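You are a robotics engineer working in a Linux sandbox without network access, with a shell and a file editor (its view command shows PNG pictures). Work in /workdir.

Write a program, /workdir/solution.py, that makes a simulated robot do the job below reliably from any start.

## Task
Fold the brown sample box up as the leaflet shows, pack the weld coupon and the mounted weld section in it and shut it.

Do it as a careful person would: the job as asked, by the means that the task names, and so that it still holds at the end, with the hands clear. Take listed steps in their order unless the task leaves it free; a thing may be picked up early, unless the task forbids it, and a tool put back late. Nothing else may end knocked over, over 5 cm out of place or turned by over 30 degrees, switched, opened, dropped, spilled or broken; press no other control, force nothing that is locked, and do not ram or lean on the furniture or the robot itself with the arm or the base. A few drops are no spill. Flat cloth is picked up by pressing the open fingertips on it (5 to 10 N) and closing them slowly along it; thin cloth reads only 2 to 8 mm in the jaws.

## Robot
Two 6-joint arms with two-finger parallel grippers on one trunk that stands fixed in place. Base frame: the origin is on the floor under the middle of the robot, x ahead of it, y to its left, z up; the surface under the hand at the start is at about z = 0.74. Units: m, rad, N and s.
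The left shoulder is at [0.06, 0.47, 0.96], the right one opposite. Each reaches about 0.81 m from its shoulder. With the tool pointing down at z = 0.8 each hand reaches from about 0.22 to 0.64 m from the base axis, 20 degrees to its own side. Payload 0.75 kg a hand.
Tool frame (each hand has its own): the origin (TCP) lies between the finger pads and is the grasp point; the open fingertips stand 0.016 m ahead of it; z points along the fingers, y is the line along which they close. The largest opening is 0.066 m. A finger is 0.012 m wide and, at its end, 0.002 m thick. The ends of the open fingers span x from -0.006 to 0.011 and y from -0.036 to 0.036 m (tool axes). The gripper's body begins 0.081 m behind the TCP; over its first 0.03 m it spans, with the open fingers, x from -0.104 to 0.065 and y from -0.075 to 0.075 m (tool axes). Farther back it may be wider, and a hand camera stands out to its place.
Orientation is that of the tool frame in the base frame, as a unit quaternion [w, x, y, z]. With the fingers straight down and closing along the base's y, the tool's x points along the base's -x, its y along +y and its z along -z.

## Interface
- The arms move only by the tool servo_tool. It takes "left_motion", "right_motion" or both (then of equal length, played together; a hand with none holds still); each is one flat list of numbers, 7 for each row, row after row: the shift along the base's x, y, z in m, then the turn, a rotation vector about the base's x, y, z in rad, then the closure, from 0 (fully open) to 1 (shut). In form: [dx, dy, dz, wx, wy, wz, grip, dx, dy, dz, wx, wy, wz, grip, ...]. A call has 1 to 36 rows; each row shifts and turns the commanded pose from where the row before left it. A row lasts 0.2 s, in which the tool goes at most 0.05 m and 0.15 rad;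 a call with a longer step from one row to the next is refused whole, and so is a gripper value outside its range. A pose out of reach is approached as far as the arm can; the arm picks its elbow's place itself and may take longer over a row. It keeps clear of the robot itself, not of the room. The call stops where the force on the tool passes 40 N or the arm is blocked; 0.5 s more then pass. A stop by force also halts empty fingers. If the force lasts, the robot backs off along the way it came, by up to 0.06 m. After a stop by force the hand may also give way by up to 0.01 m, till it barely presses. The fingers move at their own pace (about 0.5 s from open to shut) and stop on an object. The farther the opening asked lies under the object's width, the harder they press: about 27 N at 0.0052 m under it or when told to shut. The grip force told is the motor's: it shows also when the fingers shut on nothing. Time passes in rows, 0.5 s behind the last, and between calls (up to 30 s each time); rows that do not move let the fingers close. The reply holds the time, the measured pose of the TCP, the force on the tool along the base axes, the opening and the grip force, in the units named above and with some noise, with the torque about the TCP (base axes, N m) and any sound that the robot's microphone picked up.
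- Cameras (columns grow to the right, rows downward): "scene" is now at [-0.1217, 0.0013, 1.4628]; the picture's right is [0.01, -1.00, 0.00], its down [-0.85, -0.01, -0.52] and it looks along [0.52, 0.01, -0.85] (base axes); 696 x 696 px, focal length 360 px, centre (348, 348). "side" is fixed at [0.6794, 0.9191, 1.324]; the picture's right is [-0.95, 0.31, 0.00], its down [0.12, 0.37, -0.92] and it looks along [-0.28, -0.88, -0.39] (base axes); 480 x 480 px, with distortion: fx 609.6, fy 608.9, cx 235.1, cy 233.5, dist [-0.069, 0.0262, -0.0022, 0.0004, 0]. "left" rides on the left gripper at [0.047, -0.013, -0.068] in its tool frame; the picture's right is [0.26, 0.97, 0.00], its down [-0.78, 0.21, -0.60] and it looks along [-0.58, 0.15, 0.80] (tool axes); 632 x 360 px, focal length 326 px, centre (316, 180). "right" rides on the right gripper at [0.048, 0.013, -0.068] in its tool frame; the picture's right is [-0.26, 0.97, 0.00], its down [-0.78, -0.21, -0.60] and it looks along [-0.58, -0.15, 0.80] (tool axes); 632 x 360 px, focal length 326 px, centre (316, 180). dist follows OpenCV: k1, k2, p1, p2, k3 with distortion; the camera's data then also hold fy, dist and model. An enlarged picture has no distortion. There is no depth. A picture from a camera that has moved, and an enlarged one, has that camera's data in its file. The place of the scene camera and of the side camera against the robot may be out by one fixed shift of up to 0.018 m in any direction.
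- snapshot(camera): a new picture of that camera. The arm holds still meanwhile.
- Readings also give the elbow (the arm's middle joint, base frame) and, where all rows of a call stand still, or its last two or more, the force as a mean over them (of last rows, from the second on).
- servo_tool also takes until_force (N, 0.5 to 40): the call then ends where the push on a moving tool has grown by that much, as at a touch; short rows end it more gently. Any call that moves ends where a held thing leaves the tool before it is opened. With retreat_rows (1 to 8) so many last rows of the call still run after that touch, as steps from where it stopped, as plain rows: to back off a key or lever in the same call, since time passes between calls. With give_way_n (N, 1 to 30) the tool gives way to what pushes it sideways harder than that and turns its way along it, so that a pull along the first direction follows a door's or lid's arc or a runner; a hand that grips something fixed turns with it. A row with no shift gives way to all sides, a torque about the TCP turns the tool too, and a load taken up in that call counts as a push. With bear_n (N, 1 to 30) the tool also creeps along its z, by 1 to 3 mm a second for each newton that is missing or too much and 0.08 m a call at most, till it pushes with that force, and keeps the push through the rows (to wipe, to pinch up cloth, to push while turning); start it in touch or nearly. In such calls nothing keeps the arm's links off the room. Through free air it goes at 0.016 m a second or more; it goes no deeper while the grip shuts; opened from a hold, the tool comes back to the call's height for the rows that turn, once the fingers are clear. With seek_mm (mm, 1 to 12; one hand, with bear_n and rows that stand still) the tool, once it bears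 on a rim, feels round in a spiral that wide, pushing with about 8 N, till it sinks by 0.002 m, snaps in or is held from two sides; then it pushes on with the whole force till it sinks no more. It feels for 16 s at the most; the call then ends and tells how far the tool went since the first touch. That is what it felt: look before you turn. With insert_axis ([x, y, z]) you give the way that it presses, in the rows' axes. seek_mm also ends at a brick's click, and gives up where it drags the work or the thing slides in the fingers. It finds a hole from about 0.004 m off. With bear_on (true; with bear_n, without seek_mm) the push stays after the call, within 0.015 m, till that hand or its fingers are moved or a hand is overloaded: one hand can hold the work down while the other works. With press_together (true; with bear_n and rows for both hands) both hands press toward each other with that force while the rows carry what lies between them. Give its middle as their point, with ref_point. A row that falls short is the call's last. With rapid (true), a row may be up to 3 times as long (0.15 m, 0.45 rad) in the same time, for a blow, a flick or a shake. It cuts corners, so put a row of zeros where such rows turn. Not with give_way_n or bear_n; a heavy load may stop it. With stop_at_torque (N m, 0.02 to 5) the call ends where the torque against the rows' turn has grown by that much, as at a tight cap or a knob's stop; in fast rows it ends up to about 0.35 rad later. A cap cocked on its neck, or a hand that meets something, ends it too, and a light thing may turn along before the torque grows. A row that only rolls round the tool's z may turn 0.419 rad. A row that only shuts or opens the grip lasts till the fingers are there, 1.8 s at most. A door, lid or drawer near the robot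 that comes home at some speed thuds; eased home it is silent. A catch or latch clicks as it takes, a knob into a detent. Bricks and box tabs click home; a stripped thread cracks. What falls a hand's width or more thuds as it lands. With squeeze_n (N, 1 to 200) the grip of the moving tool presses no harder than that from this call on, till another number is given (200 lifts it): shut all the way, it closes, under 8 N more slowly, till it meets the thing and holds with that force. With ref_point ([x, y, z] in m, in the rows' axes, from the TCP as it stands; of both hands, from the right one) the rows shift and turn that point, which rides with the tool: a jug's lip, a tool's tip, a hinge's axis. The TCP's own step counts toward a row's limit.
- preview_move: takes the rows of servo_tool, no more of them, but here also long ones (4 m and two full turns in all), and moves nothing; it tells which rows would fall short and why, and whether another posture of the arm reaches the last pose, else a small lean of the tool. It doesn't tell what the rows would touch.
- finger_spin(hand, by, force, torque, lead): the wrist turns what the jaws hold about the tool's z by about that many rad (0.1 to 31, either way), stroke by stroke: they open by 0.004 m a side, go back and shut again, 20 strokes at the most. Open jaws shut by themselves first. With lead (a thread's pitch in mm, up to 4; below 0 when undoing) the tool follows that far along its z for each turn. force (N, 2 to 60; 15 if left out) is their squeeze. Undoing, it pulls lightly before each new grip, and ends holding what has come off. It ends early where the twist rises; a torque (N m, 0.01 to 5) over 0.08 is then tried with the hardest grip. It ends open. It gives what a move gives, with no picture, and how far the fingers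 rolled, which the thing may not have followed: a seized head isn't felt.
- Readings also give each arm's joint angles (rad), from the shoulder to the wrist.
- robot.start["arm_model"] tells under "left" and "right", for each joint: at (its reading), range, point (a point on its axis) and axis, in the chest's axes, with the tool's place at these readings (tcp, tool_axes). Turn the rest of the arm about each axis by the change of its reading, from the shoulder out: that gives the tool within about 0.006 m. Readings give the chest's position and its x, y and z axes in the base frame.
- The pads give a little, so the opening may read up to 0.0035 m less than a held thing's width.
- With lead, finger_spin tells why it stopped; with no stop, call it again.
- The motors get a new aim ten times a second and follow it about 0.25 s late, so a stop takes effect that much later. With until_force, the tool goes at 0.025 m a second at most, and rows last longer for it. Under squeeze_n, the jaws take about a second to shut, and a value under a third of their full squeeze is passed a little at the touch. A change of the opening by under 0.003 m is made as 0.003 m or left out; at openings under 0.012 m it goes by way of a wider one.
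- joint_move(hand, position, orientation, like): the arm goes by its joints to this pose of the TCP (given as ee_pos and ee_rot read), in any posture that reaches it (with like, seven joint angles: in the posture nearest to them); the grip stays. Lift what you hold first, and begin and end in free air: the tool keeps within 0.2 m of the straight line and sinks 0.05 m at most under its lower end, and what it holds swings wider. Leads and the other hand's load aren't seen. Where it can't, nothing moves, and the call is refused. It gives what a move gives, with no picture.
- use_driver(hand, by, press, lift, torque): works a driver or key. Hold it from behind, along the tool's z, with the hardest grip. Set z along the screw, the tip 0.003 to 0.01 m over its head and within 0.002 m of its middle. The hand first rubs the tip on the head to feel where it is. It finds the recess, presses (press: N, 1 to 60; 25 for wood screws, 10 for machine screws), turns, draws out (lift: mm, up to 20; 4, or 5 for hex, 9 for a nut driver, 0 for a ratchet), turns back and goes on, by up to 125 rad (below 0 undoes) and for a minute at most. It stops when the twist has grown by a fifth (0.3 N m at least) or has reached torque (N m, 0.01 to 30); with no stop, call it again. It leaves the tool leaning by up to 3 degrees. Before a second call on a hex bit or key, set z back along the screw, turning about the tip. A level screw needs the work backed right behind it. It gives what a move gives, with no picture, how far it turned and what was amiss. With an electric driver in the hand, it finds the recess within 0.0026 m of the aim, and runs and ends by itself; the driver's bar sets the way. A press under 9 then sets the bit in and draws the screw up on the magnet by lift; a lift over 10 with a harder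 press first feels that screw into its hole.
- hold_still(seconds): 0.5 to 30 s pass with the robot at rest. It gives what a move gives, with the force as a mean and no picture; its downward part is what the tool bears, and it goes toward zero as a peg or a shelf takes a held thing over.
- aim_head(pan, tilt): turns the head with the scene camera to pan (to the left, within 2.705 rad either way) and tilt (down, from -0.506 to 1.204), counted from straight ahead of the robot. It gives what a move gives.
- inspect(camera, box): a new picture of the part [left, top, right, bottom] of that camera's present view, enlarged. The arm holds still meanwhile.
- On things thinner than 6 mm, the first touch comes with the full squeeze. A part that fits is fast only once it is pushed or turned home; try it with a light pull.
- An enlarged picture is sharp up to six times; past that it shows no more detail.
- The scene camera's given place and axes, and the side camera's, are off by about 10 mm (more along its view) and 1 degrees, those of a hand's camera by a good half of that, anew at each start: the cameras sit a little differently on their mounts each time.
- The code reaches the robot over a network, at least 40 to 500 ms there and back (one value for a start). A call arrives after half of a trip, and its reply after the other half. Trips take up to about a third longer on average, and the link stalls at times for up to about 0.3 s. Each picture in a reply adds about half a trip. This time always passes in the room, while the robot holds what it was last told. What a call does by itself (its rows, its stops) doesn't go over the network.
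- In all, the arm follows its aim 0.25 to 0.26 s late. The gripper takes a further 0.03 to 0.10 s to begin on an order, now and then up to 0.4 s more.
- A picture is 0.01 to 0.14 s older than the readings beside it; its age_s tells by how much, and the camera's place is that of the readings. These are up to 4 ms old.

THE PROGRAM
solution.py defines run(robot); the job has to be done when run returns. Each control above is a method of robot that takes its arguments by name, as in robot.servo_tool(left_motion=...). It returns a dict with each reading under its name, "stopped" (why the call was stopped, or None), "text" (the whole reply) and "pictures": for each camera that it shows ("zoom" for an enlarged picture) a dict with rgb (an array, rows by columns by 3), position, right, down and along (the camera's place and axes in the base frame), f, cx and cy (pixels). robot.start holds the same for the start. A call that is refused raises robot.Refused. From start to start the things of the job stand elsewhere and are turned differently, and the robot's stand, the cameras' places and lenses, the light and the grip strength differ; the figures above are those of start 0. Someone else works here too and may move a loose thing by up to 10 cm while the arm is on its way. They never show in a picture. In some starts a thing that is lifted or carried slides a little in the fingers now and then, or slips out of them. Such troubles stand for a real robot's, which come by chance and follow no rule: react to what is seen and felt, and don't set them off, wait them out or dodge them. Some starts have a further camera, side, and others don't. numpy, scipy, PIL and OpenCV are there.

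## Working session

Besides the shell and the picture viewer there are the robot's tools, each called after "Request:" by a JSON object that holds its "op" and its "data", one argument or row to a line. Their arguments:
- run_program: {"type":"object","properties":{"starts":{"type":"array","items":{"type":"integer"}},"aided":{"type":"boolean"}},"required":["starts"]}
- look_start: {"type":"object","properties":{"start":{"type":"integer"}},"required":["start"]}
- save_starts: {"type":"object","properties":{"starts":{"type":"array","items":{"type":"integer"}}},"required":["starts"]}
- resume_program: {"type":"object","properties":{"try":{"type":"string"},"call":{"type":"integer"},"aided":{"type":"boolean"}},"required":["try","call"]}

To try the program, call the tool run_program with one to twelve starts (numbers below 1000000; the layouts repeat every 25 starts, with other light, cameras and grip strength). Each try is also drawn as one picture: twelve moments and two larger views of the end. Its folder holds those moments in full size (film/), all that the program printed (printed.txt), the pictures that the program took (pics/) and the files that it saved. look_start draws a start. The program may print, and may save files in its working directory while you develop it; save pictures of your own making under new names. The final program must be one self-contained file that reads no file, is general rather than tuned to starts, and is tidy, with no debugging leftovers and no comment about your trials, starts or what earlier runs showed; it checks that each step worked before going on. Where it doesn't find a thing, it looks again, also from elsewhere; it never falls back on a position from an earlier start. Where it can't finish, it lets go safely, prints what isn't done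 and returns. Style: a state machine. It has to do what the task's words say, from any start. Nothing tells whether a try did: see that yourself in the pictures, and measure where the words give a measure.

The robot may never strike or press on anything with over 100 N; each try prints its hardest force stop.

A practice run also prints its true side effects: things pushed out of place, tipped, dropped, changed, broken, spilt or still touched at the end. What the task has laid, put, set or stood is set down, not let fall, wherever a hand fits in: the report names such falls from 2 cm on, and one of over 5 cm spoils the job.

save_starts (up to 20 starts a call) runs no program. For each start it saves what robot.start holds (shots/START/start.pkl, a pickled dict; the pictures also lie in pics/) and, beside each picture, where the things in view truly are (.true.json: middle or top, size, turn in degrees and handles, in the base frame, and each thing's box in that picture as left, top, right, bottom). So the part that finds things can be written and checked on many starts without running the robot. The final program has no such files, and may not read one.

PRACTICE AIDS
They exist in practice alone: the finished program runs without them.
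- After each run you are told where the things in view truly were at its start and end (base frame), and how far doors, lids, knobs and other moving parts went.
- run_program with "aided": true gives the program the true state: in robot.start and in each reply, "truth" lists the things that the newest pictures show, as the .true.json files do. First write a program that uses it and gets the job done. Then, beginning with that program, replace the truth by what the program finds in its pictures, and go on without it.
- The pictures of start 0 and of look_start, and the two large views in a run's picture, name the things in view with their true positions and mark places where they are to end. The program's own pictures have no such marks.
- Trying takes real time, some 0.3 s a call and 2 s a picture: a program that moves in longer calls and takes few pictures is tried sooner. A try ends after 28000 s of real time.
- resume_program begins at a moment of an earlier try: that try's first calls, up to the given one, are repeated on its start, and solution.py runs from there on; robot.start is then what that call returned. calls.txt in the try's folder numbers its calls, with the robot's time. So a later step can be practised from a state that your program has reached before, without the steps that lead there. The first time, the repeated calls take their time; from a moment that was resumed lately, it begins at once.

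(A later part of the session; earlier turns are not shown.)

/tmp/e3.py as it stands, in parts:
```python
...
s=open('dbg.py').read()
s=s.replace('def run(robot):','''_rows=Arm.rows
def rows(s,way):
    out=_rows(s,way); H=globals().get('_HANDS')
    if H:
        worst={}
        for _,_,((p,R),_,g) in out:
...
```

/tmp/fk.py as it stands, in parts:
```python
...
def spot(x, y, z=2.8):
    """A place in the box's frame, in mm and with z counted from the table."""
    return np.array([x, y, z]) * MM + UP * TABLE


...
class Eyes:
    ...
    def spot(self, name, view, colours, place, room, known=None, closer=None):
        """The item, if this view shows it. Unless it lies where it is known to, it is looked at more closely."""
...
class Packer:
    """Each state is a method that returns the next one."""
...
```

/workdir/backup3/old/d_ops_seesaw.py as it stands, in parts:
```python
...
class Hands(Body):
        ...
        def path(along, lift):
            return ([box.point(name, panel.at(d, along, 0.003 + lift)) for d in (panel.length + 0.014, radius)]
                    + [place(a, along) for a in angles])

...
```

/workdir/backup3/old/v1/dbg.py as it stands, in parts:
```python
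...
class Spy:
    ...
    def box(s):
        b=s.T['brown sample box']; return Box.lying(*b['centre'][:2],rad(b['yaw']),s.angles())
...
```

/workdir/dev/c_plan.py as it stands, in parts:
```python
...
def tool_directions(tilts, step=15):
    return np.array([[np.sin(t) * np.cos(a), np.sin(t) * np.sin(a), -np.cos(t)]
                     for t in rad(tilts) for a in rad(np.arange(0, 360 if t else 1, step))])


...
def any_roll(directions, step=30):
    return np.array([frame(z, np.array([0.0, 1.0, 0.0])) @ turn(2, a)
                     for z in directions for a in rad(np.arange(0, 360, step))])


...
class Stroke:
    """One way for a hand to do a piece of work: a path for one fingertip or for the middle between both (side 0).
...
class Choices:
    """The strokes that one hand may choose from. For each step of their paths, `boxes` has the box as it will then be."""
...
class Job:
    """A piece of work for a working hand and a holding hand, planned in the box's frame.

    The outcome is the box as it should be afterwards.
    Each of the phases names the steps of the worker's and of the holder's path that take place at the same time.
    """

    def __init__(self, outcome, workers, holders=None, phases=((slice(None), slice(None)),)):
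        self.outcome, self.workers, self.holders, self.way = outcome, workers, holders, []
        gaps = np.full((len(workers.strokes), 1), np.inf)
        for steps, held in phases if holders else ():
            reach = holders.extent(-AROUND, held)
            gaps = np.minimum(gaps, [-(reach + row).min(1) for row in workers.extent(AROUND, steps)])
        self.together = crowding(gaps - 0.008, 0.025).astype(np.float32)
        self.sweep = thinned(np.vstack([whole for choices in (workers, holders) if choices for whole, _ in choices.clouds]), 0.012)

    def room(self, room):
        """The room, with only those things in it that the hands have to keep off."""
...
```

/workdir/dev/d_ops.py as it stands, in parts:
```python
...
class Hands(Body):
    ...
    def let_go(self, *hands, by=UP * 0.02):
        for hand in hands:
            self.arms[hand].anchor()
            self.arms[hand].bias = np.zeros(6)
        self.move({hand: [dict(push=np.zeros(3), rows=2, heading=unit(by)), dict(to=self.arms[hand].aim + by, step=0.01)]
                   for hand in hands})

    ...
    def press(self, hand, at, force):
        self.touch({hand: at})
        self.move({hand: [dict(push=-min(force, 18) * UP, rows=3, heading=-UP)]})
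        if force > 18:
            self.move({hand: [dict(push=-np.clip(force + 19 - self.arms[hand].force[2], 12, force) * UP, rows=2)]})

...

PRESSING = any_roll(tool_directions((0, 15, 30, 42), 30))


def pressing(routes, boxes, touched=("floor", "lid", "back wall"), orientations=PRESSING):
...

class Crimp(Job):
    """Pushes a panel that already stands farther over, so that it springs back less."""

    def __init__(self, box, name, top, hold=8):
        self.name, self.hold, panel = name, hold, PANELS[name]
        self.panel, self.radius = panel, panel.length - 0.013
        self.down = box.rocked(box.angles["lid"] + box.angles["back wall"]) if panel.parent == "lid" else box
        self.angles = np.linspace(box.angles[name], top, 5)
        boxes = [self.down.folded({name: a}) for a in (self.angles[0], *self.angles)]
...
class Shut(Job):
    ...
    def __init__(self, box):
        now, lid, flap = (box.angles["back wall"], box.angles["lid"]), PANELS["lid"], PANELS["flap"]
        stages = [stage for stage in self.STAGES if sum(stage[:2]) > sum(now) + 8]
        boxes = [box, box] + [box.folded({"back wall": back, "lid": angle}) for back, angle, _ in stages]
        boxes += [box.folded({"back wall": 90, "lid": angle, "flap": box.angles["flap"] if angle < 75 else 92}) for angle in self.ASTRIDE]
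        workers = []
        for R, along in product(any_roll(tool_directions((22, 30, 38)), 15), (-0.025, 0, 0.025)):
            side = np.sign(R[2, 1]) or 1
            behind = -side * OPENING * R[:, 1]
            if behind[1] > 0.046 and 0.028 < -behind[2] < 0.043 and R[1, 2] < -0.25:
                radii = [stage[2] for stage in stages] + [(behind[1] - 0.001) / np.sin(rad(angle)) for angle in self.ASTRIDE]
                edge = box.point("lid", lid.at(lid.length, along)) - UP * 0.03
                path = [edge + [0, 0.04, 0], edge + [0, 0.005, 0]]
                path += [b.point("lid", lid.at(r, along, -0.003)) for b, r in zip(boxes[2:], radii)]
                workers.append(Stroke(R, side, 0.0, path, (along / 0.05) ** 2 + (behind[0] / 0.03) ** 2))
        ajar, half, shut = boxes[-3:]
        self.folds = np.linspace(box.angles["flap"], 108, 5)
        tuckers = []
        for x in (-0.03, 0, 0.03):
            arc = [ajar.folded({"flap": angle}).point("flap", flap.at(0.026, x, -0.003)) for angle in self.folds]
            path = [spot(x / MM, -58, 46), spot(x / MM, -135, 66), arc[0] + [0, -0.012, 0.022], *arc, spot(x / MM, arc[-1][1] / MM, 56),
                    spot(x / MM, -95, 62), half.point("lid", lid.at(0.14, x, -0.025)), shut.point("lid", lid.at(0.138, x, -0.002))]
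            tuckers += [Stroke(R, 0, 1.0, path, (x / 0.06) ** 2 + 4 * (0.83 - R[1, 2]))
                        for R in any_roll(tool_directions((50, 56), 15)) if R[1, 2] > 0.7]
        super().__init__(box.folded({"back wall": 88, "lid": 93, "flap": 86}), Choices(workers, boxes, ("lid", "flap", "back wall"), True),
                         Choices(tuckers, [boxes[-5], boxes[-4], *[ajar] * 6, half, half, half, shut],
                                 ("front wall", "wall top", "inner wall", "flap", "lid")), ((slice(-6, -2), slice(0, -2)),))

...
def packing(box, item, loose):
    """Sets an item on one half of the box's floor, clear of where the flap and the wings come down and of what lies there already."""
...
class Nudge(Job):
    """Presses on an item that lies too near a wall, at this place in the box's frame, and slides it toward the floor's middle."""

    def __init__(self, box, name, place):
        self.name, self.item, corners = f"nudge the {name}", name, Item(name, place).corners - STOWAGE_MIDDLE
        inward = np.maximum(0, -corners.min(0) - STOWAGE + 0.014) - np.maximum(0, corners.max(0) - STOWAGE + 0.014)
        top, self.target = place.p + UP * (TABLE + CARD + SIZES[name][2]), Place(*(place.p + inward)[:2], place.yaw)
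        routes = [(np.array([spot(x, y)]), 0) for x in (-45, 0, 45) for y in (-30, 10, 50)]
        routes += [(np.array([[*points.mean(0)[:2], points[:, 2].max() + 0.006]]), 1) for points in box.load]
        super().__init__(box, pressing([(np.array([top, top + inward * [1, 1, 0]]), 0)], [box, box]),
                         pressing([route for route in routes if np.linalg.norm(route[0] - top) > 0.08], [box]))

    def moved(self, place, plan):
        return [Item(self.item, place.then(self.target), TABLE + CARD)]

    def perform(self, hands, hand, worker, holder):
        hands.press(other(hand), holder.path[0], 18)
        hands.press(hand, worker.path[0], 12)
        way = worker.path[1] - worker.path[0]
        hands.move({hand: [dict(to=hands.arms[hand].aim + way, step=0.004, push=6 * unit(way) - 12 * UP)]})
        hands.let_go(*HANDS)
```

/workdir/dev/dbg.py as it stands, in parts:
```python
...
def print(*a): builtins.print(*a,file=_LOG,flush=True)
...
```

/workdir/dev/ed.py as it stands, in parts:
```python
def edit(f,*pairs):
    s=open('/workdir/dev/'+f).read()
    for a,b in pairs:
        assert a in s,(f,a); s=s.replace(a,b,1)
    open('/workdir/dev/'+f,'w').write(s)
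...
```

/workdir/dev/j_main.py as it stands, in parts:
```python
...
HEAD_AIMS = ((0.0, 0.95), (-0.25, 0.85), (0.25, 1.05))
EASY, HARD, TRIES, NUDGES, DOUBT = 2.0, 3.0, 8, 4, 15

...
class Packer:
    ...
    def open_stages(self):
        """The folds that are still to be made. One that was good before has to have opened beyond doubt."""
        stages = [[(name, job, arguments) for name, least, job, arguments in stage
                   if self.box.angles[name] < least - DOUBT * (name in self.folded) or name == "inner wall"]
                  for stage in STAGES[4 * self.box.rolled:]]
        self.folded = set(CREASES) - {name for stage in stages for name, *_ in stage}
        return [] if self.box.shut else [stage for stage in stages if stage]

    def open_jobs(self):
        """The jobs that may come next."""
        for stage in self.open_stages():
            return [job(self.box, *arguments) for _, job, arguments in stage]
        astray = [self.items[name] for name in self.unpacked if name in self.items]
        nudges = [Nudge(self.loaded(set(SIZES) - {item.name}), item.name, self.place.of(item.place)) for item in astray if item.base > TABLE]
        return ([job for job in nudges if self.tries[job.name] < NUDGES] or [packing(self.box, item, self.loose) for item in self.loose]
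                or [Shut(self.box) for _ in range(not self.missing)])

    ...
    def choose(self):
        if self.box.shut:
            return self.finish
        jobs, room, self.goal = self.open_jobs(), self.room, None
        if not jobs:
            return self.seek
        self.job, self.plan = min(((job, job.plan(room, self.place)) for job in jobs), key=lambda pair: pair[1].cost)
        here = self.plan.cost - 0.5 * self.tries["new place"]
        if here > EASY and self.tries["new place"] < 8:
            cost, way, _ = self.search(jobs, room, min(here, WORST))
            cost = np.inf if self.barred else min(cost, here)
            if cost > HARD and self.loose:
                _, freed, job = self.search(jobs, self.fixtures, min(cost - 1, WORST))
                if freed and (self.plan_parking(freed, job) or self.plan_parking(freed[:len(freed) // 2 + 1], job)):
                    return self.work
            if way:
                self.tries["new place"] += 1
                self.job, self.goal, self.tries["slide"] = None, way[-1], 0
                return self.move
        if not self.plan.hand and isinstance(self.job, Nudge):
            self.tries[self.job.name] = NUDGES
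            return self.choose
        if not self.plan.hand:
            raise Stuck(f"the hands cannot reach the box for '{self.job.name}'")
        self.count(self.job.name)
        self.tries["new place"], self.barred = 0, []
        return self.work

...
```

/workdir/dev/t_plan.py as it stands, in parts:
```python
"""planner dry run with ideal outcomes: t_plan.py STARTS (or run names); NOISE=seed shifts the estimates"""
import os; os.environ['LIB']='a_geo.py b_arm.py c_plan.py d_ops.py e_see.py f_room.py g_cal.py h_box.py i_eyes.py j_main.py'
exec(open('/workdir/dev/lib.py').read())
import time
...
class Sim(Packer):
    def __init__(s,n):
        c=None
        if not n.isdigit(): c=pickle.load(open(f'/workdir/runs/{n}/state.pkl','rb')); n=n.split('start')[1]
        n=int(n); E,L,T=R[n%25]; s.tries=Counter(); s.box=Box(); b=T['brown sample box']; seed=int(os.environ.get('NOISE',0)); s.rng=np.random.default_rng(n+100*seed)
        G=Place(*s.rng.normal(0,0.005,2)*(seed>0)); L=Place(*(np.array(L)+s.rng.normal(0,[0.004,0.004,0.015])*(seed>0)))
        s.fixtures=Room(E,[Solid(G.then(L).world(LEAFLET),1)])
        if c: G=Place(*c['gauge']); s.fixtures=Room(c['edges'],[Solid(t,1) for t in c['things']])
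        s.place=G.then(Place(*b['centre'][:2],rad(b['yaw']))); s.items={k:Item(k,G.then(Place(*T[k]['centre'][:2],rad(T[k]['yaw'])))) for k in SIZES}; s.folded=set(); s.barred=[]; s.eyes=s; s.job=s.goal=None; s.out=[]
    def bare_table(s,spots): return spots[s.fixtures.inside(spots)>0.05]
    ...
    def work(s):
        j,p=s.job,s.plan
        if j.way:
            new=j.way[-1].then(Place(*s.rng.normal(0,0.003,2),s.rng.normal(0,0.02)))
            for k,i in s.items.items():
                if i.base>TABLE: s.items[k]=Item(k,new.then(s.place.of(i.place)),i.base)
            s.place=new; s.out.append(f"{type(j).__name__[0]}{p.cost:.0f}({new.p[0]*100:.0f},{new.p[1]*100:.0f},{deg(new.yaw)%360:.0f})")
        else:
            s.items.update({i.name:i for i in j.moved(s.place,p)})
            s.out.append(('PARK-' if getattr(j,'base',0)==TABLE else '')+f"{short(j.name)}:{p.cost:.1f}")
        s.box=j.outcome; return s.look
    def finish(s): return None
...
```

```bash
cd /workdir/dev; cat > /tmp/e.py <<'EOF'
import sys; sys.path.insert(0,'/workdir/dev')
from ed import *
edit('c_plan.py',('''    Each of the phases names the steps of the worker's and of the holder's path that take place at the same time.
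    """
''','''    Each of the phases names the steps of the worker's and of the holder's path that take place at the same time.
    An optional job may be left undone, since shutting the lid often does it too.
    """

    optional = False
'''))
edit('d_ops.py',('''PRESSING = any_roll(tool_directions((0, 15, 30, 42), 30))
''','''PRESSING = any_roll(tool_directions((0, 15, 30, 42), 30))
FROM_THE_FRONT = [R for R in any_roll(tool_directions((50, 56), 15)) if R[1, 2] > 0.7]
'''),('''            tuckers += [Stroke(R, 0, 1.0, path, (x / 0.06) ** 2 + 4 * (0.83 - R[1, 2]))
                        for R in any_roll(tool_directions((50, 56), 15)) if R[1, 2] > 0.7]
''','''            tuckers += [Stroke(R, 0, 1.0, path, (x / 0.06) ** 2 + 4 * (0.83 - R[1, 2])) for R in FROM_THE_FRONT]
'''),('''class Crimp(Job):''','''class SeatTabs(Job):
    """Leans the fingers on the rolled wall's top, which sends its tabs into their slots."""

    name, optional = "tabs", True

    def __init__(self, box):
        strokes = (Stroke(R, 0, 1.0, [spot(x, -58, 46)], (x / 60) ** 2 + 4 * (0.83 - R[1, 2])) for x in (-30, 0, 30) for R in FROM_THE_FRONT)
        super().__init__(box, Choices(strokes, [box], ("front wall", "wall top", "inner wall")))

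    def perform(self, hands, hand, worker, holder):
        hands.press(hand, worker.path[0], 22)
        hands.let_go(hand, by=np.array([0, -0.008, 0.016]))


class Crimp(Job):'''),('''and slides it toward the floor's middle."""

''','''and slides it toward the floor's middle."""

    optional = True

'''))
edit('j_main.py',('''        for stage in self.open_stages():
            return [job(self.box, *arguments) for _, job, arguments in stage]
''','''        if self.box.rolled and "click" not in self.hands.sounds and self.tries[SeatTabs.name] < OPTIONAL_TRIES:
            return [SeatTabs(self.box)]
        for stage in self.open_stages():
            return [job(self.box, *arguments) for _, job, arguments in stage]
'''),("self.tries[job.name] < NUDGES] or [packing(self.box, item, self.loose) for item in self.loose]\n                or [Shut","self.tries[job.name] < OPTIONAL_TRIES]\n                or [packing(self.box, item, self.loose) for item in self.loose] or [Shut"),
("TRIES, NUDGES, DOUBT = 2.0, 3.0, 8, 4, 15","TRIES, OPTIONAL_TRIES, DOUBT = 2.0, 3.0, 8, 3, 15"),
("""isinstance(self.job, Nudge):
            self.tries[self.job.name] = NUDGES""","""self.job.optional:
            self.tries[self.job.name] = OPTIONAL_TRIES"""))
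edit('t_plan.py',("s.eyes=s;","s.eyes=s.hands=s; s.sounds='';"),("        s.box=j.outcome; return s.look","        s.sounds+='click'*(j.name=='tabs'); s.box=j.outcome; return s.look"))
EOF
python3 /tmp/e.py; (OMP_NUM_THREADS=1 python3 t_plan.py 2 7 14 17 > /tmp/p0.txt 2>&1 &) ; OMP_NUM_THREADS=1 python3 t_plan.py 5 10 15 22 > /tmp/p1.txt 2>&1; sleep 20; cat /tmp/p0.txt /tmp/p1.txt; cat x_fake.py x_truth.py | head -60
```

```text
2 68s D0(36,1,199) lid:0.2 PARK-sec:0.2 D0(38,7,210) Ls:1.2 C0(40,13,289) Rs:1.0 Rfe:1.7 C0(36,13,210) Lfe:0.4 C0(36,7,189) fw:0.5 roll:0.2 tabs:0.0 C0(40,-8,179) Lbe:0.5 C4(40,7,350) Rbe:0.5 C0(44,-9,18) flap:0.7 Rw:1.3 C0(42,-26,338) Lw:0.9 C0(38,-20,358) bw:3.3 C0(42,4,39) cou:0.0 sec:0.6 C0(42,4,20) shut:0.0
7 69s lid:0.3 D0(41,-5,223) Ls:1.0 C2(47,-4,193) D0(51,-11,161) Rs:1.0 C0(41,4,190) Lfe:0.4 C0(45,5,158) Rfe:0.8 fw:1.6 roll:0.2 tabs:0.0 C0(40,-4,177) Lbe:0.5 C2(36,-1,347) C0(39,5,7) Rbe:0.5 C0(43,-17,6) flap:0.7 C0(43,-17,28) Rw:0.9 C0(43,-26,339) Lw:0.9 C0(35,-17,349) bw:3.3 C0(34,-2,309) cou:0.0 C0(36,3,260) sec:0.4 C0(40,3,192) shut:0.0
14 53s D3(35,-1,197) lid:0.2 D4(42,-10,170) D1(49,-13,150) Rs:0.9 PARK-cou:0.5 C0(39,2,219) Ls:1.1 Lfe:1.1 C0(47,-1,158) Rfe:0.8 fw:0.8 roll:0.5 tabs:0.1 C0(42,-3,168) Lbe:0.6 C1(38,-0,8) Rbe:0.5 C0(51,-10,39) Rw:0.7 C0(43,-18,359) flap:0.7 C0(42,-24,338) Lw:0.9 C0(37,-18,349) bw:3.3 C0(36,-6,18) cou:0.3 sec:1.8 shut:0.1
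5 43s lid:0.3 D1(47,-9,153) Rs:1.2 C0(38,-3,213) Ls:1.2 Lfe:1.0 C0(48,0,165) Rfe:0.8 fw:1.4 roll:0.5 tabs:0.0 C0(42,-5,175) Lbe:0.5 C0(46,-3,35) Rbe:1.1 C0(56,-3,85) Lw:0.6 Rw:1.8 C0(54,9,145) flap:0.9 bw:3.4 cou:0.3 sec:1.1 C0(50,6,164) shut:0.0
10 63s D0(35,0,181) lid:0.2 D0(39,3,210) Ls:1.1 C2(45,-3,180) C1(51,-5,170) Rs:1.4 Rfe:1.4 C0(42,1,201) Lfe:0.4 fw:1.0 roll:0.2 tabs:0.1 C0(40,-5,180) Lbe:0.5 C0(40,4,208) Rbe:2.2 C0(42,10,169) flap:0.7 C0(48,4,137) Lw:0.6 C0(54,4,97) Rw:0.8 C0(50,4,137) bw:3.3 cou:0.3 sec:1.1 C0(46,5,157) shut:0.0
15 54s lid:0.5 D0(38,-11,335) Rs:1.1 C1(44,-5,16) C1(46,-3,35) Ls:1.5 Lfe:1.1 C0(40,-8,6) Rfe:0.4 fw:0.5 roll:0.3 tabs:0.0 C0(40,1,6) Rbe:0.5 C4(41,-7,176) Lbe:0.5 C0(48,1,135) Lw:0.6 flap:1.5 C0(53,1,95) Rw:0.8 C0(49,1,134) bw:3.3 cou:0.3 C0(49,10,124) sec:0.2 C0(49,6,165) shut:0.0
22 67s D0(35,3,181) lid:0.2 PARK-cou:1.8 PARK-sec:0.3 D0(37,9,202) Ls:1.2 C1(45,6,173) C2(49,4,161) Rs:2.2 Rfe:0.8 C0(43,10,181) Lfe:0.4 fw:1.1 roll:0.3 tabs:0.0 C0(39,-5,182) Lbe:0.5 C3(35,1,341) C0(40,2,0) Rbe:0.6 C0(45,-4,30) Rw:0.6 flap:0.7 C0(51,2,87) Lw:0.8 C0(49,9,126) bw:3.3 cou:0.0 sec:0.3 C0(47,8,156) shut:0.0

def _fcal(s,room):
    first,x=s.sight_blank(); s.hands.work_at(Place(*x[:3]),Box(),room)
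    for h in HANDS:
        for q in viewpoints(h,Place(*x[:3]),room): s.hands.travel({h:(q,0.0)}); print('  vp',h,_ints(deg(q)),_ints(forward(h,q)[0]*1000))
        s.hands.home(h)
    return s.robot.place()
Eyes.calibrate=_fcal
_w2=Packer.work
def _fwork(s):
    j=s.job; p=s.plan; n=_w2(s); r=s.hands.robot; T=r.r.s['truth']; inv={v:k for k,v in TN.items()}
    T[:]=[t for t in T if 'now' not in t]+[{'name':'brown sample box '+inv.get(k,k),'now':a,'pivot':[9,9,9]} for k,a in j.outcome.angles.items()]
    for t in T:
        if t['name']=='brown sample box': t['centre'][:2]=j.way[-1].p[:2]; t['yaw']=deg(j.way[-1].yaw)
        if t['name']==j.name: G=j.moved(s.place,p)[0].place; t['centre'][:2]=G.p[:2]; t['yaw']=deg(G.yaw)
        elif t['name'] in s.items and s.items[t['name']].base>TABLE: P=j.way[-1].then(j.way[0].of(s.items[t['name']].place)); t['centre'][:2]=P.p[:2]; t['yaw']=deg(P.yaw)
    return n
Packer.work=_fwork
Eyes.bare_table=lambda s,p: p
Transfer.holds=lambda s,a: True

def find_box(s,before,after,way,room):
    r=s.robot; s.view(np.vstack([way[-1].world(b.cloud()) for b in (before,after)]),0.05); n=r.n; s.view(NEARBY)
    keep('box',n=n,before=before.angles,after=after.angles,way=[tup(p) for p in way],T=dict(r.T))
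    print('  look',r.n,r.news())
    return Box({k:np.float64(v) for k,v in {**after.angles,**r.angles()}.items()}),s.gauge.then(r.place())
def find_items(s,box,place,room,known):
    r=s.robot; out={}
    for n in SIZES:
        t=r.T[n]; P=s.gauge.then(Place(*t['centre'][:2],rad(t['yaw']))); out[n]=Item(n,P,TABLE+CARD*bool(abs(place.local(P.p)).max()<0.08))
        if n not in known or known[n].place.apart(P)>0.004: s.view(out[n].corners,0.05); keep('item',n=r.n,name=n,T=dict(r.T))
        if n not in known or known[n].place.apart(P)>0.004: print('  item',n,pl(P),t['tilt'],pl(known[n].place) if n in known else '')
    return out
def sees_change(s,box,place,loose,room):
    r=s.robot; s.view(NEARBY); keep('hover',n=r.n,angles=box.angles,place=tup(place),T=dict(r.T))
    moved=s.gauge.then(r.place()).apart(place)>0.005 or any(np.linalg.norm(s.gauge.world(np.array(r.T[i.name]['centre']))[:2]-i.place.p[:2])>0.005 for i in loose)
    if moved: print('  MOVED',r.n)
    return moved
Eyes.find_box,Eyes.find_items,Eyes.sees_change=find_box,find_items,sees_change
```

```bash
cd /workdir/dev; cat > x_tmp.py <<'EOF'

_oj=Packer.open_jobs
def open_jobs(s):
    if s.box.rolled and not s.tries['tabs']: return [SeatTabs(s.box)]
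    return _oj(s)
Packer.open_jobs=open_jobs
EOF
cat [a-j]_*.py dbg.py x_truth.py x_fake.py > /tmp/fk.py; time (DIR=/tmp/fk5 SOL=/tmp/fk.py OMP_NUM_THREADS=1 timeout 500 python3 fake.py 5 2>&1 | tail -3); grep -c . /tmp/fk5/out.txt; grep "NEAR\|tabs\|done\|cannot" /tmp/fk5/out.txt | cut -c1-160; ./mk.sh dbg.py x_cmp.py x_tmp.py; cd /tmp && python3 -c "
import sys; sys.path.insert(0,'/workdir'); import solution; print('ok')"
```

```text
694
  do 297 t=0 cpu=17 SeatTabs tabs 0.4 (494,-27,154)  l dir120 tilt56 q[-31 54 73 -77 44 -113] |
  do 316 t=0 cpu=17 SeatTabs tabs 0.4 (494,-27,154)  l dir120 tilt56 q[-31 54 73 -77 44 -113] |
  do 335 t=0 cpu=17 SeatTabs tabs 0.4 (494,-27,154)  l dir120 tilt56 q[-31 54 73 -77 44 -113] |
done: the box is folded, packed and shut
ok
real	1m8.924s
user	1m6.053s
sys	0m2.457s
```

Request:
{"op": "run_program", "data": {
  "starts": [102,105,107,110,114,115,117,120,122,123,124,100],
  "aided": true
}}

```text
start 102: the program ran to its end; ended at 1551 s after 763 calls; force stops 2, the hardest at 40 N; side effects: none; picture: runs/059_start102/film.png
truly, at the start (base frame, m): brown sample box middle [0.444, -0.081, 0.741], turned -162.0 degrees; weld coupon middle [0.51, 0.349, 0.749], turned -161.0 degrees; brown sample box inside top [0.445, -0.083, 0.743], turned -162.0 degrees; mounted weld section middle [0.578, 0.233, 0.749], turned -120.0 degrees; brown sample box right front ear middle [0.301, -0.014, 0.741], turned to -0.0 degrees (shut 90.0, open 0.0); brown sample box right side middle [0.334, -0.117, 0.741], turned to 0.0 degrees (shut 90.0, open 0.0); window case middle [0.345, 0.948, 0.766], turned -6.0 degrees; lens brush middle [0.432, 0.945, 0.786], turned -90.0 degrees; brown sample box front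 wall middle [0.412, 0.02, 0.741], turned to -0.0 degrees (shut 90.0, open 0.0); brown sample box wall top middle [0.403, 0.046, 0.741], turned to -0.0 degrees (shut 90.0, open 0.0); brown sample box right back ear middle [0.367, -0.217, 0.741], turned to 0.0 degrees (shut 90.0, open 0.0); brown sample box inner wall middle [0.395, 0.071, 0.741], turned to 0.0 degrees (shut 90.0, open 0.0); brown sample box back wall middle [0.477, -0.182, 0.741], turned to -0.0 degrees (shut 90.0, open 0.0); window case middle [0.36, 1.02, 0.766], turned -98.0 degrees; inspection penlight middle [0.512, 0.958, 0.788], turned -90.0 degrees; window case middle [0.44, 1.02, 0.766], turned -84.0 degrees
truly, at the end (base frame, m): brown sample box middle [0.341, 0.01, 0.741], turned -175.0 degrees; weld coupon middle [0.373, 0.0, 0.752], turned 125.0 degrees; brown sample box inside top [0.341, 0.008, 0.743], turned -175.0 degrees; mounted weld section middle [0.298, -0.028, 0.752], turned 94.0 degrees; brown sample box wall top middle [0.335, 0.088, 0.789], turned to 94.2 degrees (shut 90.0, open 0.0); brown sample box front wall middle [0.334, 0.092, 0.766], turned to 89.4 degrees (shut 90.0, open 0.0); brown sample box right front ear middle [0.273, 0.083, 0.766], turned to 89.6 degrees (shut 90.0, open 0.0); brown sample box inner wall middle [0.335, 0.085, 0.765], turned to 85.0 degrees (shut 90.0, open 0.0); brown sample box lid flap middle [0.335, 0.08, 0.765], turned to 85.5 degrees (shut 90.0, open 0.0); brown sample box right back ear middle [0.283, -0.073, 0.766], turned to 89.4 degrees (shut 90.0, open 0.0); brown sample box left front ear middle [0.397, 0.093, 0.766], turned to 89.6 degrees (shut 90.0, open 0.0); brown sample box back wall middle [0.348, -0.072, 0.766],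 turned to 87.5 degrees (shut 90.0, open 0.0)
truly, parts that move: brown sample box right front ear turns from 90 (shut) to 0 (open) degrees: -0 at the start, -33 to 154.7 on the way, 89.6 at the end; brown sample box right side turns from 90 (shut) to 0 (open) degrees: 0 at the start, 0 to 148 on the way, 89.7 at the end; brown sample box front wall turns from 90 (shut) to 0 (open) degrees: -0 at the start, -0 to 90.6 on the way, 89.4 at the end; brown sample box wall top turns from 90 (shut) to 0 (open) degrees: -0 at the start, -0.1 to 98.8 on the way, 94.2 at the end; brown sample box right back ear turns from 90 (shut) to 0 (open) degrees: 0 at the start, -33 to 146.4 on the way, 89.4 at the end; brown sample box inner wall turns from 90 (shut) to 0 (open) degrees: 0 at the start, 0 to 109.1 on the way, 85 at the end; brown sample box back wall turns from 90 (shut) to 0 (open) degrees: -0 at the start, -2.6 to 90.5 on the way, 87.5 at the end; brown sample box right lid wing turns from 90 (shut) to 0 (open) degrees: 0 at the start, 0 to 162 on the way, 96.6 at the end

start 105: the program ran to its end; ended at 1616 s after 736 calls; force stops 1, the hardest at 40 N; side effects: none; picture: runs/059_start105/film.png
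truly, at the start (base frame, m): brown sample box middle [0.414, 0.003, 0.741], turned 164.0 degrees; weld coupon middle [0.464, 0.272, 0.749], turned -8.0 degrees; brown sample box inside top [0.414, 0.001, 0.743], turned 164.0 degrees; mounted weld section middle [0.318, 0.209, 0.749], turned -73.0 degrees; brown sample box back wall middle [0.386, -0.099, 0.741], turned to -0.0 degrees (shut 90.0, open 0.0); brown sample box right back ear middle [0.275, -0.068, 0.741], turned to 0.0 degrees (shut 90.0, open 0.0); brown sample box lid middle [0.359, -0.196, 0.741], turned to 0.0 degrees (shut 90.0, open 0.0); brown sample box right lid wing middle [0.256, -0.171, 0.741], turned to 0.0 degrees (shut 90.0, open 0.0); brown sample box right side middle [0.303, 0.034, 0.741], turned to 0.0 degrees (shut 90.0, open 0.0); brown sample box left back ear middle [0.497, -0.129, 0.741], turned to 0.0 degrees (shut 90.0, open 0.0); brown sample box left lid wing middle [0.46, -0.227, 0.741], turned to 0.0 degrees (shut 90.0, open 0.0); brown sample box left side middle [0.526, -0.028, 0.741], turned to 0.0 degrees (shut 90.0, open 0.0); brown sample box lid flap middle [0.333, -0.288, 0.741], turned to 0.0 degrees (shut 90.0, open 0.0); brown sample box front wall middle [0.442, 0.105, 0.741], turned to -0.0 degrees (shut 90.0, open 0.0); brown sample box right front ear middle [0.331, 0.137, 0.741], turned to -0.0 degrees (shut 90.0, open 0.0); brown sample box wall top middle [0.45, 0.131, 0.741], turned to -0.0 degrees (shut 90.0, open 0.0)
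truly, at the end (base frame, m): brown sample box middle [0.411, 0.01, 0.741], turned 17.0 degrees; weld coupon middle [0.372, 0.035, 0.752], turned -163.0 degrees; brown sample box inside top [0.411, 0.011, 0.743], turned 17.0 degrees; mounted weld section middle [0.466, 0.0, 0.752], turned -146.0 degrees; brown sample box back wall middle [0.387, 0.089, 0.766], turned to 87.5 degrees (shut 90.0, open 0.0); brown sample box left front ear middle [0.375, -0.083, 0.766], turned to 89.6 degrees (shut 90.0, open 0.0); brown sample box left back ear middle [0.327, 0.066, 0.766], turned to 89.4 degrees (shut 90.0, open 0.0)
truly, parts that move: brown sample box back wall turns from 90 (shut) to 0 (open) degrees: -0 at the start, -2.5 to 90.5 on the way, 87.5 at the end; brown sample box right back ear turns from 90 (shut) to 0 (open) degrees: 0 at the start, -52.7 to 147 on the way, 89.4 at the end; brown sample box lid turns from 90 (shut) to 0 (open) degrees: 0 at the start, 0 to 94.5 on the way, 94.5 at the end; brown sample box right lid wing turns from 90 (shut) to 0 (open) degrees: 0 at the start, 0 to 160.3 on the way, 95.6 at the end; brown sample box right side turns from 90 (shut) to 0 (open) degrees: 0 at the start, 0 to 153 on the way, 89.8 at the end; brown sample box left back ear turns from 90 (shut) to 0 (open) degrees: 0 at the start, -71.4 to 143.8 on the way, 89.4 at the end; brown sample box left lid wing turns from 90 (shut) to 0 (open) degrees: 0 at the start, 0 to 156.1 on the way, 91.3 at the end; brown sample box left side turns from 90 (shut) to 0 (open) degrees: 0 at the start, 0 to 158.7 on the way, 89.7 at the end

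start 107: the program ran to its end; ended at 1425 s after 689 calls; force stops 0; side effects: none; picture: runs/059_start107/film.png
truly, at the start (base frame, m): brown sample box middle [0.488, 0.043, 0.741], turned 161.0 degrees; weld coupon middle [0.312, 0.314, 0.749], turned -59.0 degrees; brown sample box inside top [0.487, 0.041, 0.743], turned 161.0 degrees; mounted weld section middle [0.579, 0.288, 0.749], turned 57.0 degrees; brown sample box right back ear middle [0.344, -0.018, 0.741], turned to 0.0 degrees (shut 90.0, open 0.0); brown sample box right lid wing middle [0.319, -0.12, 0.741], turned to 0.0 degrees (shut 90.0, open 0.0); brown sample box back wall middle [0.453, -0.057, 0.741], turned to -0.0 degrees (shut 90.0, open 0.0); brown sample box lid middle [0.42, -0.152, 0.741], turned to 0.0 degrees (shut 90.0, open 0.0); brown sample box right side middle [0.379, 0.081, 0.741], turned to 0.0 degrees (shut 90.0, open 0.0); brown sample box lid flap middle [0.388, -0.243, 0.741], turned to 0.0 degrees (shut 90.0, open 0.0); brown sample box left lid wing middle [0.518, -0.19, 0.741], turned to 0.0 degrees (shut 90.0, open 0.0); brown sample box left back ear middle [0.562, -0.095, 0.741], turned to 0.0 degrees (shut 90.0, open 0.0); brown sample box right front ear middle [0.414, 0.182, 0.741], turned to -0.0 degrees (shut 90.0, open 0.0); brown sample box left side middle [0.597, 0.004, 0.741], turned to 0.0 degrees (shut 90.0, open 0.0); brown sample box front wall middle [0.523, 0.143, 0.741], turned to -0.0 degrees (shut 90.0, open 0.0); brown sample box wall top middle [0.532, 0.168, 0.741], turned to -0.0 degrees (shut 90.0, open 0.0)
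truly, at the end (base frame, m): brown sample box middle [0.495, 0.097, 0.741], turned 152.0 degrees; weld coupon middle [0.451, 0.079, 0.752], turned -28.0 degrees; brown sample box inside top [0.494, 0.095, 0.743], turned 152.0 degrees; mounted weld section middle [0.542, 0.095, 0.752], turned 120.0 degrees; brown sample box right front ear middle [0.476, 0.195, 0.766], turned to 89.6 degrees (shut 90.0, open 0.0); brown sample box right side middle [0.414, 0.14, 0.766], turned to 89.8 degrees (shut 90.0, open 0.0); brown sample box right lid wing middle [0.416, 0.133, 0.768], turned to 92.1 degrees (shut 90.0, open 0.0); brown sample box wall top middle [0.531, 0.166, 0.789], turned to 94.7 degrees (shut 90.0, open 0.0); brown sample box front wall middle [0.533, 0.169, 0.766], turned to 89.4 degrees (shut 90.0, open 0.0); brown sample box inner wall middle [0.529, 0.163, 0.765], turned to 84.5 degrees (shut 90.0, open 0.0)
truly, parts that move: brown sample box right back ear turns from 90 (shut) to 0 (open) degrees: 0 at the start, -66 to 143.6 on the way, 89.4 at the end; brown sample box right lid wing turns from 90 (shut) to 0 (open) degrees: 0 at the start, 0 to 162.4 on the way, 92.1 at the end; brown sample box back wall turns from 90 (shut) to 0 (open) degrees: -0 at the start, -2.7 to 90.5 on the way, 87.5 at the end; brown sample box lid turns from 90 (shut) to 0 (open) degrees: 0 at the start, 0 to 94.9 on the way, 94.9 at the end; brown sample box right side turns from 90 (shut) to 0 (open) degrees: 0 at the start, 0 to 157 on the way, 89.8 at the end; brown sample box lid flap turns from 90 (shut) to 0 (open) degrees: 0 at the start, -0.1 to 134.7 on the way, 84.8 at the end; brown sample box left lid wing turns from 90 (shut) to 0 (open) degrees: 0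 at the start, 0 to 158.5 on the way, 93.7 at the end; brown sample box left back ear turns from 90 (shut) to 0 (open) degrees: 0 at the start, -27.9 to 143.9 on the way, 89.4 at the end

start 110: the program ran to its end; ended at 1611 s after 736 calls; force stops 0; side effects: none; picture: runs/059_start110/film.png
truly, at the start (base frame, m): brown sample box middle [0.433, -0.084, 0.741], turned 180.0 degrees; weld coupon middle [0.434, 0.28, 0.749], turned 43.0 degrees; brown sample box inside top [0.433, -0.086, 0.743], turned 180.0 degrees; mounted weld section middle [0.581, 0.296, 0.749], turned -99.0 degrees; brown sample box right side middle [0.317, -0.084, 0.741], turned to 0.0 degrees (shut 90.0, open 0.0); brown sample box inner wall middle [0.433, 0.076, 0.741], turned to 0.0 degrees (shut 90.0, open 0.0); brown sample box right front ear middle [0.318, 0.024, 0.741], turned to -0.0 degrees (shut 90.0, open 0.0); brown sample box right back ear middle [0.318, -0.189, 0.741], turned to 0.0 degrees (shut 90.0, open 0.0); brown sample box wall top middle [0.433, 0.049, 0.741], turned to -0.0 degrees (shut 90.0, open 0.0); brown sample box front wall middle [0.433, 0.022, 0.741], turned to -0.0 degrees (shut 90.0, open 0.0); brown sample box back wall middle [0.433, -0.19, 0.741], turned to -0.0 degrees (shut 90.0, open 0.0); brown sample box right lid wing middle [0.328, -0.293, 0.741], turned to 0.0 degrees (shut 90.0, open 0.0); brown sample box left front ear middle [0.549, 0.024, 0.741], turned to -0.0 degrees (shut 90.0, open 0.0); brown sample box lid middle [0.433, -0.29, 0.741], turned to 0.0 degrees (shut 90.0, open 0.0); brown sample box left side middle [0.549, -0.084, 0.741], turned to 0.0 degrees (shut 90.0, open 0.0); brown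 sample box left back ear middle [0.549, -0.189, 0.741], turned to 0.0 degrees (shut 90.0, open 0.0)
truly, at the end (base frame, m): brown sample box middle [0.397, -0.005, 0.741], turned 23.0 degrees; weld coupon middle [0.411, 0.039, 0.752], turned 24.0 degrees; brown sample box inside top [0.397, -0.003, 0.743], turned 23.0 degrees; mounted weld section middle [0.347, 0.006, 0.752], turned -167.0 degrees; brown sample box left front ear middle [0.371, -0.102, 0.766], turned to 89.6 degrees (shut 90.0, open 0.0); brown sample box wall top middle [0.429, -0.077, 0.789], turned to 93.6 degrees (shut 90.0, open 0.0)
truly, parts that move: brown sample box right side turns from 90 (shut) to 0 (open) degrees: 0 at the start, 0 to 155.3 on the way, 89.6 at the end; brown sample box inner wall turns from 90 (shut) to 0 (open) degrees: 0 at the start, 0 to 109.9 on the way, 85.5 at the end; brown sample box right front ear turns from 90 (shut) to 0 (open) degrees: -0 at the start, -60.3 to 155.3 on the way, 89.6 at the end; brown sample box right back ear turns from 90 (shut) to 0 (open) degrees: 0 at the start, -60.3 to 141.1 on the way, 89.4 at the end; brown sample box wall top turns from 90 (shut) to 0 (open) degrees: -0 at the start, -0.1 to 98.1 on the way, 93.6 at the end; brown sample box front wall turns from 90 (shut) to 0 (open) degrees: -0 at the start, -0 to 90.6 on the way, 89.4 at the end; brown sample box back wall turns from 90 (shut) to 0 (open) degrees: -0 at the start, -2.6 to 90.5 on the way, 87.5 at the end; brown sample box right lid wing turns from 90 (shut) to 0 (open) degrees: 0 at the start, 0 to 163.1 on the way, 95.3 at the end

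start 114: the program ran to its end; ended at 1795 s after 775 calls; force stops 0; side effects: none; picture: runs/059_start114/film.png
truly, at the start (base frame, m): brown sample box middle [0.369, -0.098, 0.741], turned 136.0 degrees; weld coupon middle [0.559, 0.104, 0.749], turned -24.0 degrees; brown sample box inside top [0.367, -0.099, 0.743], turned 136.0 degrees; mounted weld section middle [0.618, 0.179, 0.749], turned 108.0 degrees; brown sample box right back ear middle [0.212, -0.093, 0.741], turned to 0.0 degrees (shut 90.0, open 0.0); brown sample box right side middle [0.286, -0.017, 0.741], turned to 0.0 degrees (shut 90.0, open 0.0); brown sample box back wall middle [0.295, -0.174, 0.741], turned to -0.0 degrees (shut 90.0, open 0.0); brown sample box right lid wing middle [0.147, -0.174, 0.741], turned to 0.0 degrees (shut 90.0, open 0.0); brown sample box lid middle [0.225, -0.246, 0.741], turned to 0.0 degrees (shut 90.0, open 0.0); brown sample box right front ear middle [0.361, 0.059, 0.741], turned to -0.0 degrees (shut 90.0, open 0.0); brown sample box front wall middle [0.442, -0.022, 0.741], turned to -0.0 degrees (shut 90.0, open 0.0); brown sample box left back ear middle [0.378, -0.254, 0.741], turned to 0.0 degrees (shut 90.0, open 0.0); brown sample box left side middle [0.451, -0.179, 0.741], turned to 0.0 degrees (shut 90.0, open 0.0); brown sample box wall top middle [0.461, -0.003, 0.741], turned to -0.0 degrees (shut 90.0, open 0.0); brown sample box left lid wing middle [0.298, -0.322, 0.741], turned to 0.0 degrees (shut 90.0, open 0.0); brown sample box inner wall middle [0.48, 0.017, 0.741], turned to 0.0 degrees (shut 90.0, open 0.0)
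truly, at the end (base frame, m): brown sample box middle [0.453, 0.028, 0.741], turned 163.0 degrees; weld coupon middle [0.432, 0.019, 0.752], turned 13.0 degrees; brown sample box inside top [0.453, 0.026, 0.743], turned 163.0 degrees; mounted weld section middle [0.502, 0.035, 0.752], turned 151.0 degrees; brown sample box right front ear middle [0.417, 0.121, 0.766], turned to 89.6 degrees (shut 90.0, open 0.0); brown sample box wall top middle [0.477, 0.103, 0.789], turned to 94.6 degrees (shut 90.0, open 0.0)
truly, parts that move: brown sample box right back ear turns from 90 (shut) to 0 (open) degrees: 0 at the start, -48 to 144.5 on the way, 89.4 at the end; brown sample box right side turns from 90 (shut) to 0 (open) degrees: 0 at the start, 0 to 151.6 on the way, 89.7 at the end; brown sample box back wall turns from 90 (shut) to 0 (open) degrees: -0 at the start, -2.5 to 90.5 on the way, 87.5 at the end; brown sample box right lid wing turns from 90 (shut) to 0 (open) degrees: 0 at the start, 0 to 161.3 on the way, 93.4 at the end; brown sample box lid turns from 90 (shut) to 0 (open) degrees: 0 at the start, 0 to 94.7 on the way, 94.7 at the end; brown sample box right front ear turns from 90 (shut) to 0 (open) degrees: -0 at the start, -48 to 155.8 on the way, 89.6 at the end; brown sample box front wall turns from 90 (shut) to 0 (open) degrees: -0 at the start, -0 to 90.8 on the way, 89.5 at the end; brown sample box left back ear turns from 90 (shut) to 0 (open) degrees: 0 at the start, -74.9 to 144.6 on the way, 89.4 at the end

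start 115: the program ran to its end; ended at 1695 s after 700 calls; force stops 1, the hardest at 40 N; side effects: none; picture: runs/059_start115/film.png
truly, at the start (base frame, m): brown sample box middle [0.339, -0.08, 0.741], turned -36.0 degrees; weld coupon middle [0.518, 0.421, 0.749], turned 169.0 degrees; brown sample box inside top [0.34, -0.078, 0.743], turned -36.0 degrees; mounted weld section middle [0.35, 0.33, 0.749], turned 161.0 degrees; brown sample box left lid wing middle [0.376, 0.152, 0.741], turned to 0.0 degrees (shut 90.0, open 0.0); brown sample box lid flap middle [0.516, 0.165, 0.741], turned to 0.0 degrees (shut 90.0, open 0.0); brown sample box lid middle [0.46, 0.087, 0.741], turned to 0.0 degrees (shut 90.0, open 0.0); brown sample box left side middle [0.245, -0.012, 0.741], turned to 0.0 degrees (shut 90.0, open 0.0); brown sample box left front ear middle [0.182, -0.099, 0.741], turned to -0.0 degrees (shut 90.0, open 0.0); brown sample box front wall middle [0.276, -0.165, 0.741], turned to -0.0 degrees (shut 90.0, open 0.0); brown sample box left back ear middle [0.307, 0.073, 0.741], turned to 0.0 degrees (shut 90.0, open 0.0); brown sample box back wall middle [0.401, 0.006, 0.741], turned to -0.0 degrees (shut 90.0, open 0.0); brown sample box wall top middle [0.26, -0.187, 0.741], turned to -0.0 degrees (shut 90.0, open 0.0); brown sample box inner wall middle [0.245, -0.209, 0.741], turned to 0.0 degrees (shut 90.0, open 0.0); brown sample box right side middle [0.432, -0.148, 0.741], turned to 0.0 degrees (shut 90.0, open 0.0); brown sample box right lid wing middle [0.547, 0.028, 0.741], turned to 0.0 degrees (shut 90.0, open 0.0)
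truly, at the end (base frame, m): brown sample box middle [0.49, 0.03, 0.741], turned 168.0 degrees; weld coupon middle [0.463, 0.016, 0.752], turned 18.0 degrees; brown sample box inside top [0.49, 0.028, 0.743], turned 168.0 degrees; mounted weld section middle [0.528, -0.01, 0.752], turned -120.0 degrees; brown sample box right front ear middle [0.445, 0.119, 0.766], turned to 89.6 degrees (shut 90.0, open 0.0)
truly, parts that move: brown sample box left lid wing turns from 90 (shut) to 0 (open) degrees: 0 at the start, 0 to 164.9 on the way, 94.1 at the end; brown sample box lid flap turns from 90 (shut) to 0 (open) degrees: 0 at the start, 0 to 141.3 on the way, 85.3 at the end; brown sample box lid turns from 90 (shut) to 0 (open) degrees: 0 at the start, 0 to 94.3 on the way, 94.3 at the end; brown sample box left side turns from 90 (shut) to 0 (open) degrees: 0 at the start, 0 to 157.2 on the way, 89.7 at the end; brown sample box left front ear turns from 90 (shut) to 0 (open) degrees: -0 at the start, -66.7 to 154.1 on the way, 89.6 at the end; brown sample box front wall turns from 90 (shut) to 0 (open) degrees: -0 at the start, -0.1 to 90.6 on the way, 89.4 at the end; brown sample box left back ear turns from 90 (shut) to 0 (open) degrees: 0 at the start, -66.6 to 142 on the way, 89.4 at the end; brown sample box back wall turns from 90 (shut) to 0 (open) degrees: -0 at the start, -2.6 to 90.5 on the way, 87.5 at the end

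start 117: the program ran to its end; ended at 1833 s after 791 calls; force stops 0; side effects: none; picture: runs/059_start117/film.png
truly, at the start (base frame, m): brown sample box middle [0.345, -0.15, 0.741], turned 157.0 degrees; weld coupon middle [0.627, 0.124, 0.749], turned 97.0 degrees; brown sample box inside top [0.345, -0.152, 0.743], turned 157.0 degrees; mounted weld section middle [0.623, -0.09, 0.749], turned -149.0 degrees; brown sample box back wall middle [0.305, -0.248, 0.741], turned to -0.0 degrees (shut 90.0, open 0.0); brown sample box left back ear middle [0.411, -0.291, 0.741], turned to 0.0 degrees (shut 90.0, open 0.0); brown sample box left side middle [0.452, -0.194, 0.741], turned to 0.0 degrees (shut 90.0, open 0.0); brown sample box inner wall middle [0.407, -0.002, 0.741], turned to 0.0 degrees (shut 90.0, open 0.0); brown sample box right front ear middle [0.28, -0.006, 0.741], turned to -0.0 degrees (shut 90.0, open 0.0); brown sample box wall top middle [0.396, -0.027, 0.741], turned to -0.0 degrees (shut 90.0, open 0.0); brown sample box front wall middle [0.386, -0.052, 0.741], turned to -0.0 degrees (shut 90.0, open 0.0); brown sample box lid middle [0.266, -0.34, 0.741], turned to 0.0 degrees (shut 90.0, open 0.0); brown sample box right back ear middle [0.198, -0.203, 0.741], turned to 0.0 degrees (shut 90.0, open 0.0); brown sample box right side middle [0.238, -0.106, 0.741], turned to 0.0 degrees (shut 90.0, open 0.0); brown sample box left lid wing middle [0.362, -0.384, 0.741], turned to 0.0 degrees (shut 90.0, open 0.0); brown sample box left front ear middle [0.493, -0.095, 0.741], turned to -0.0 degrees (shut 90.0, open 0.0)
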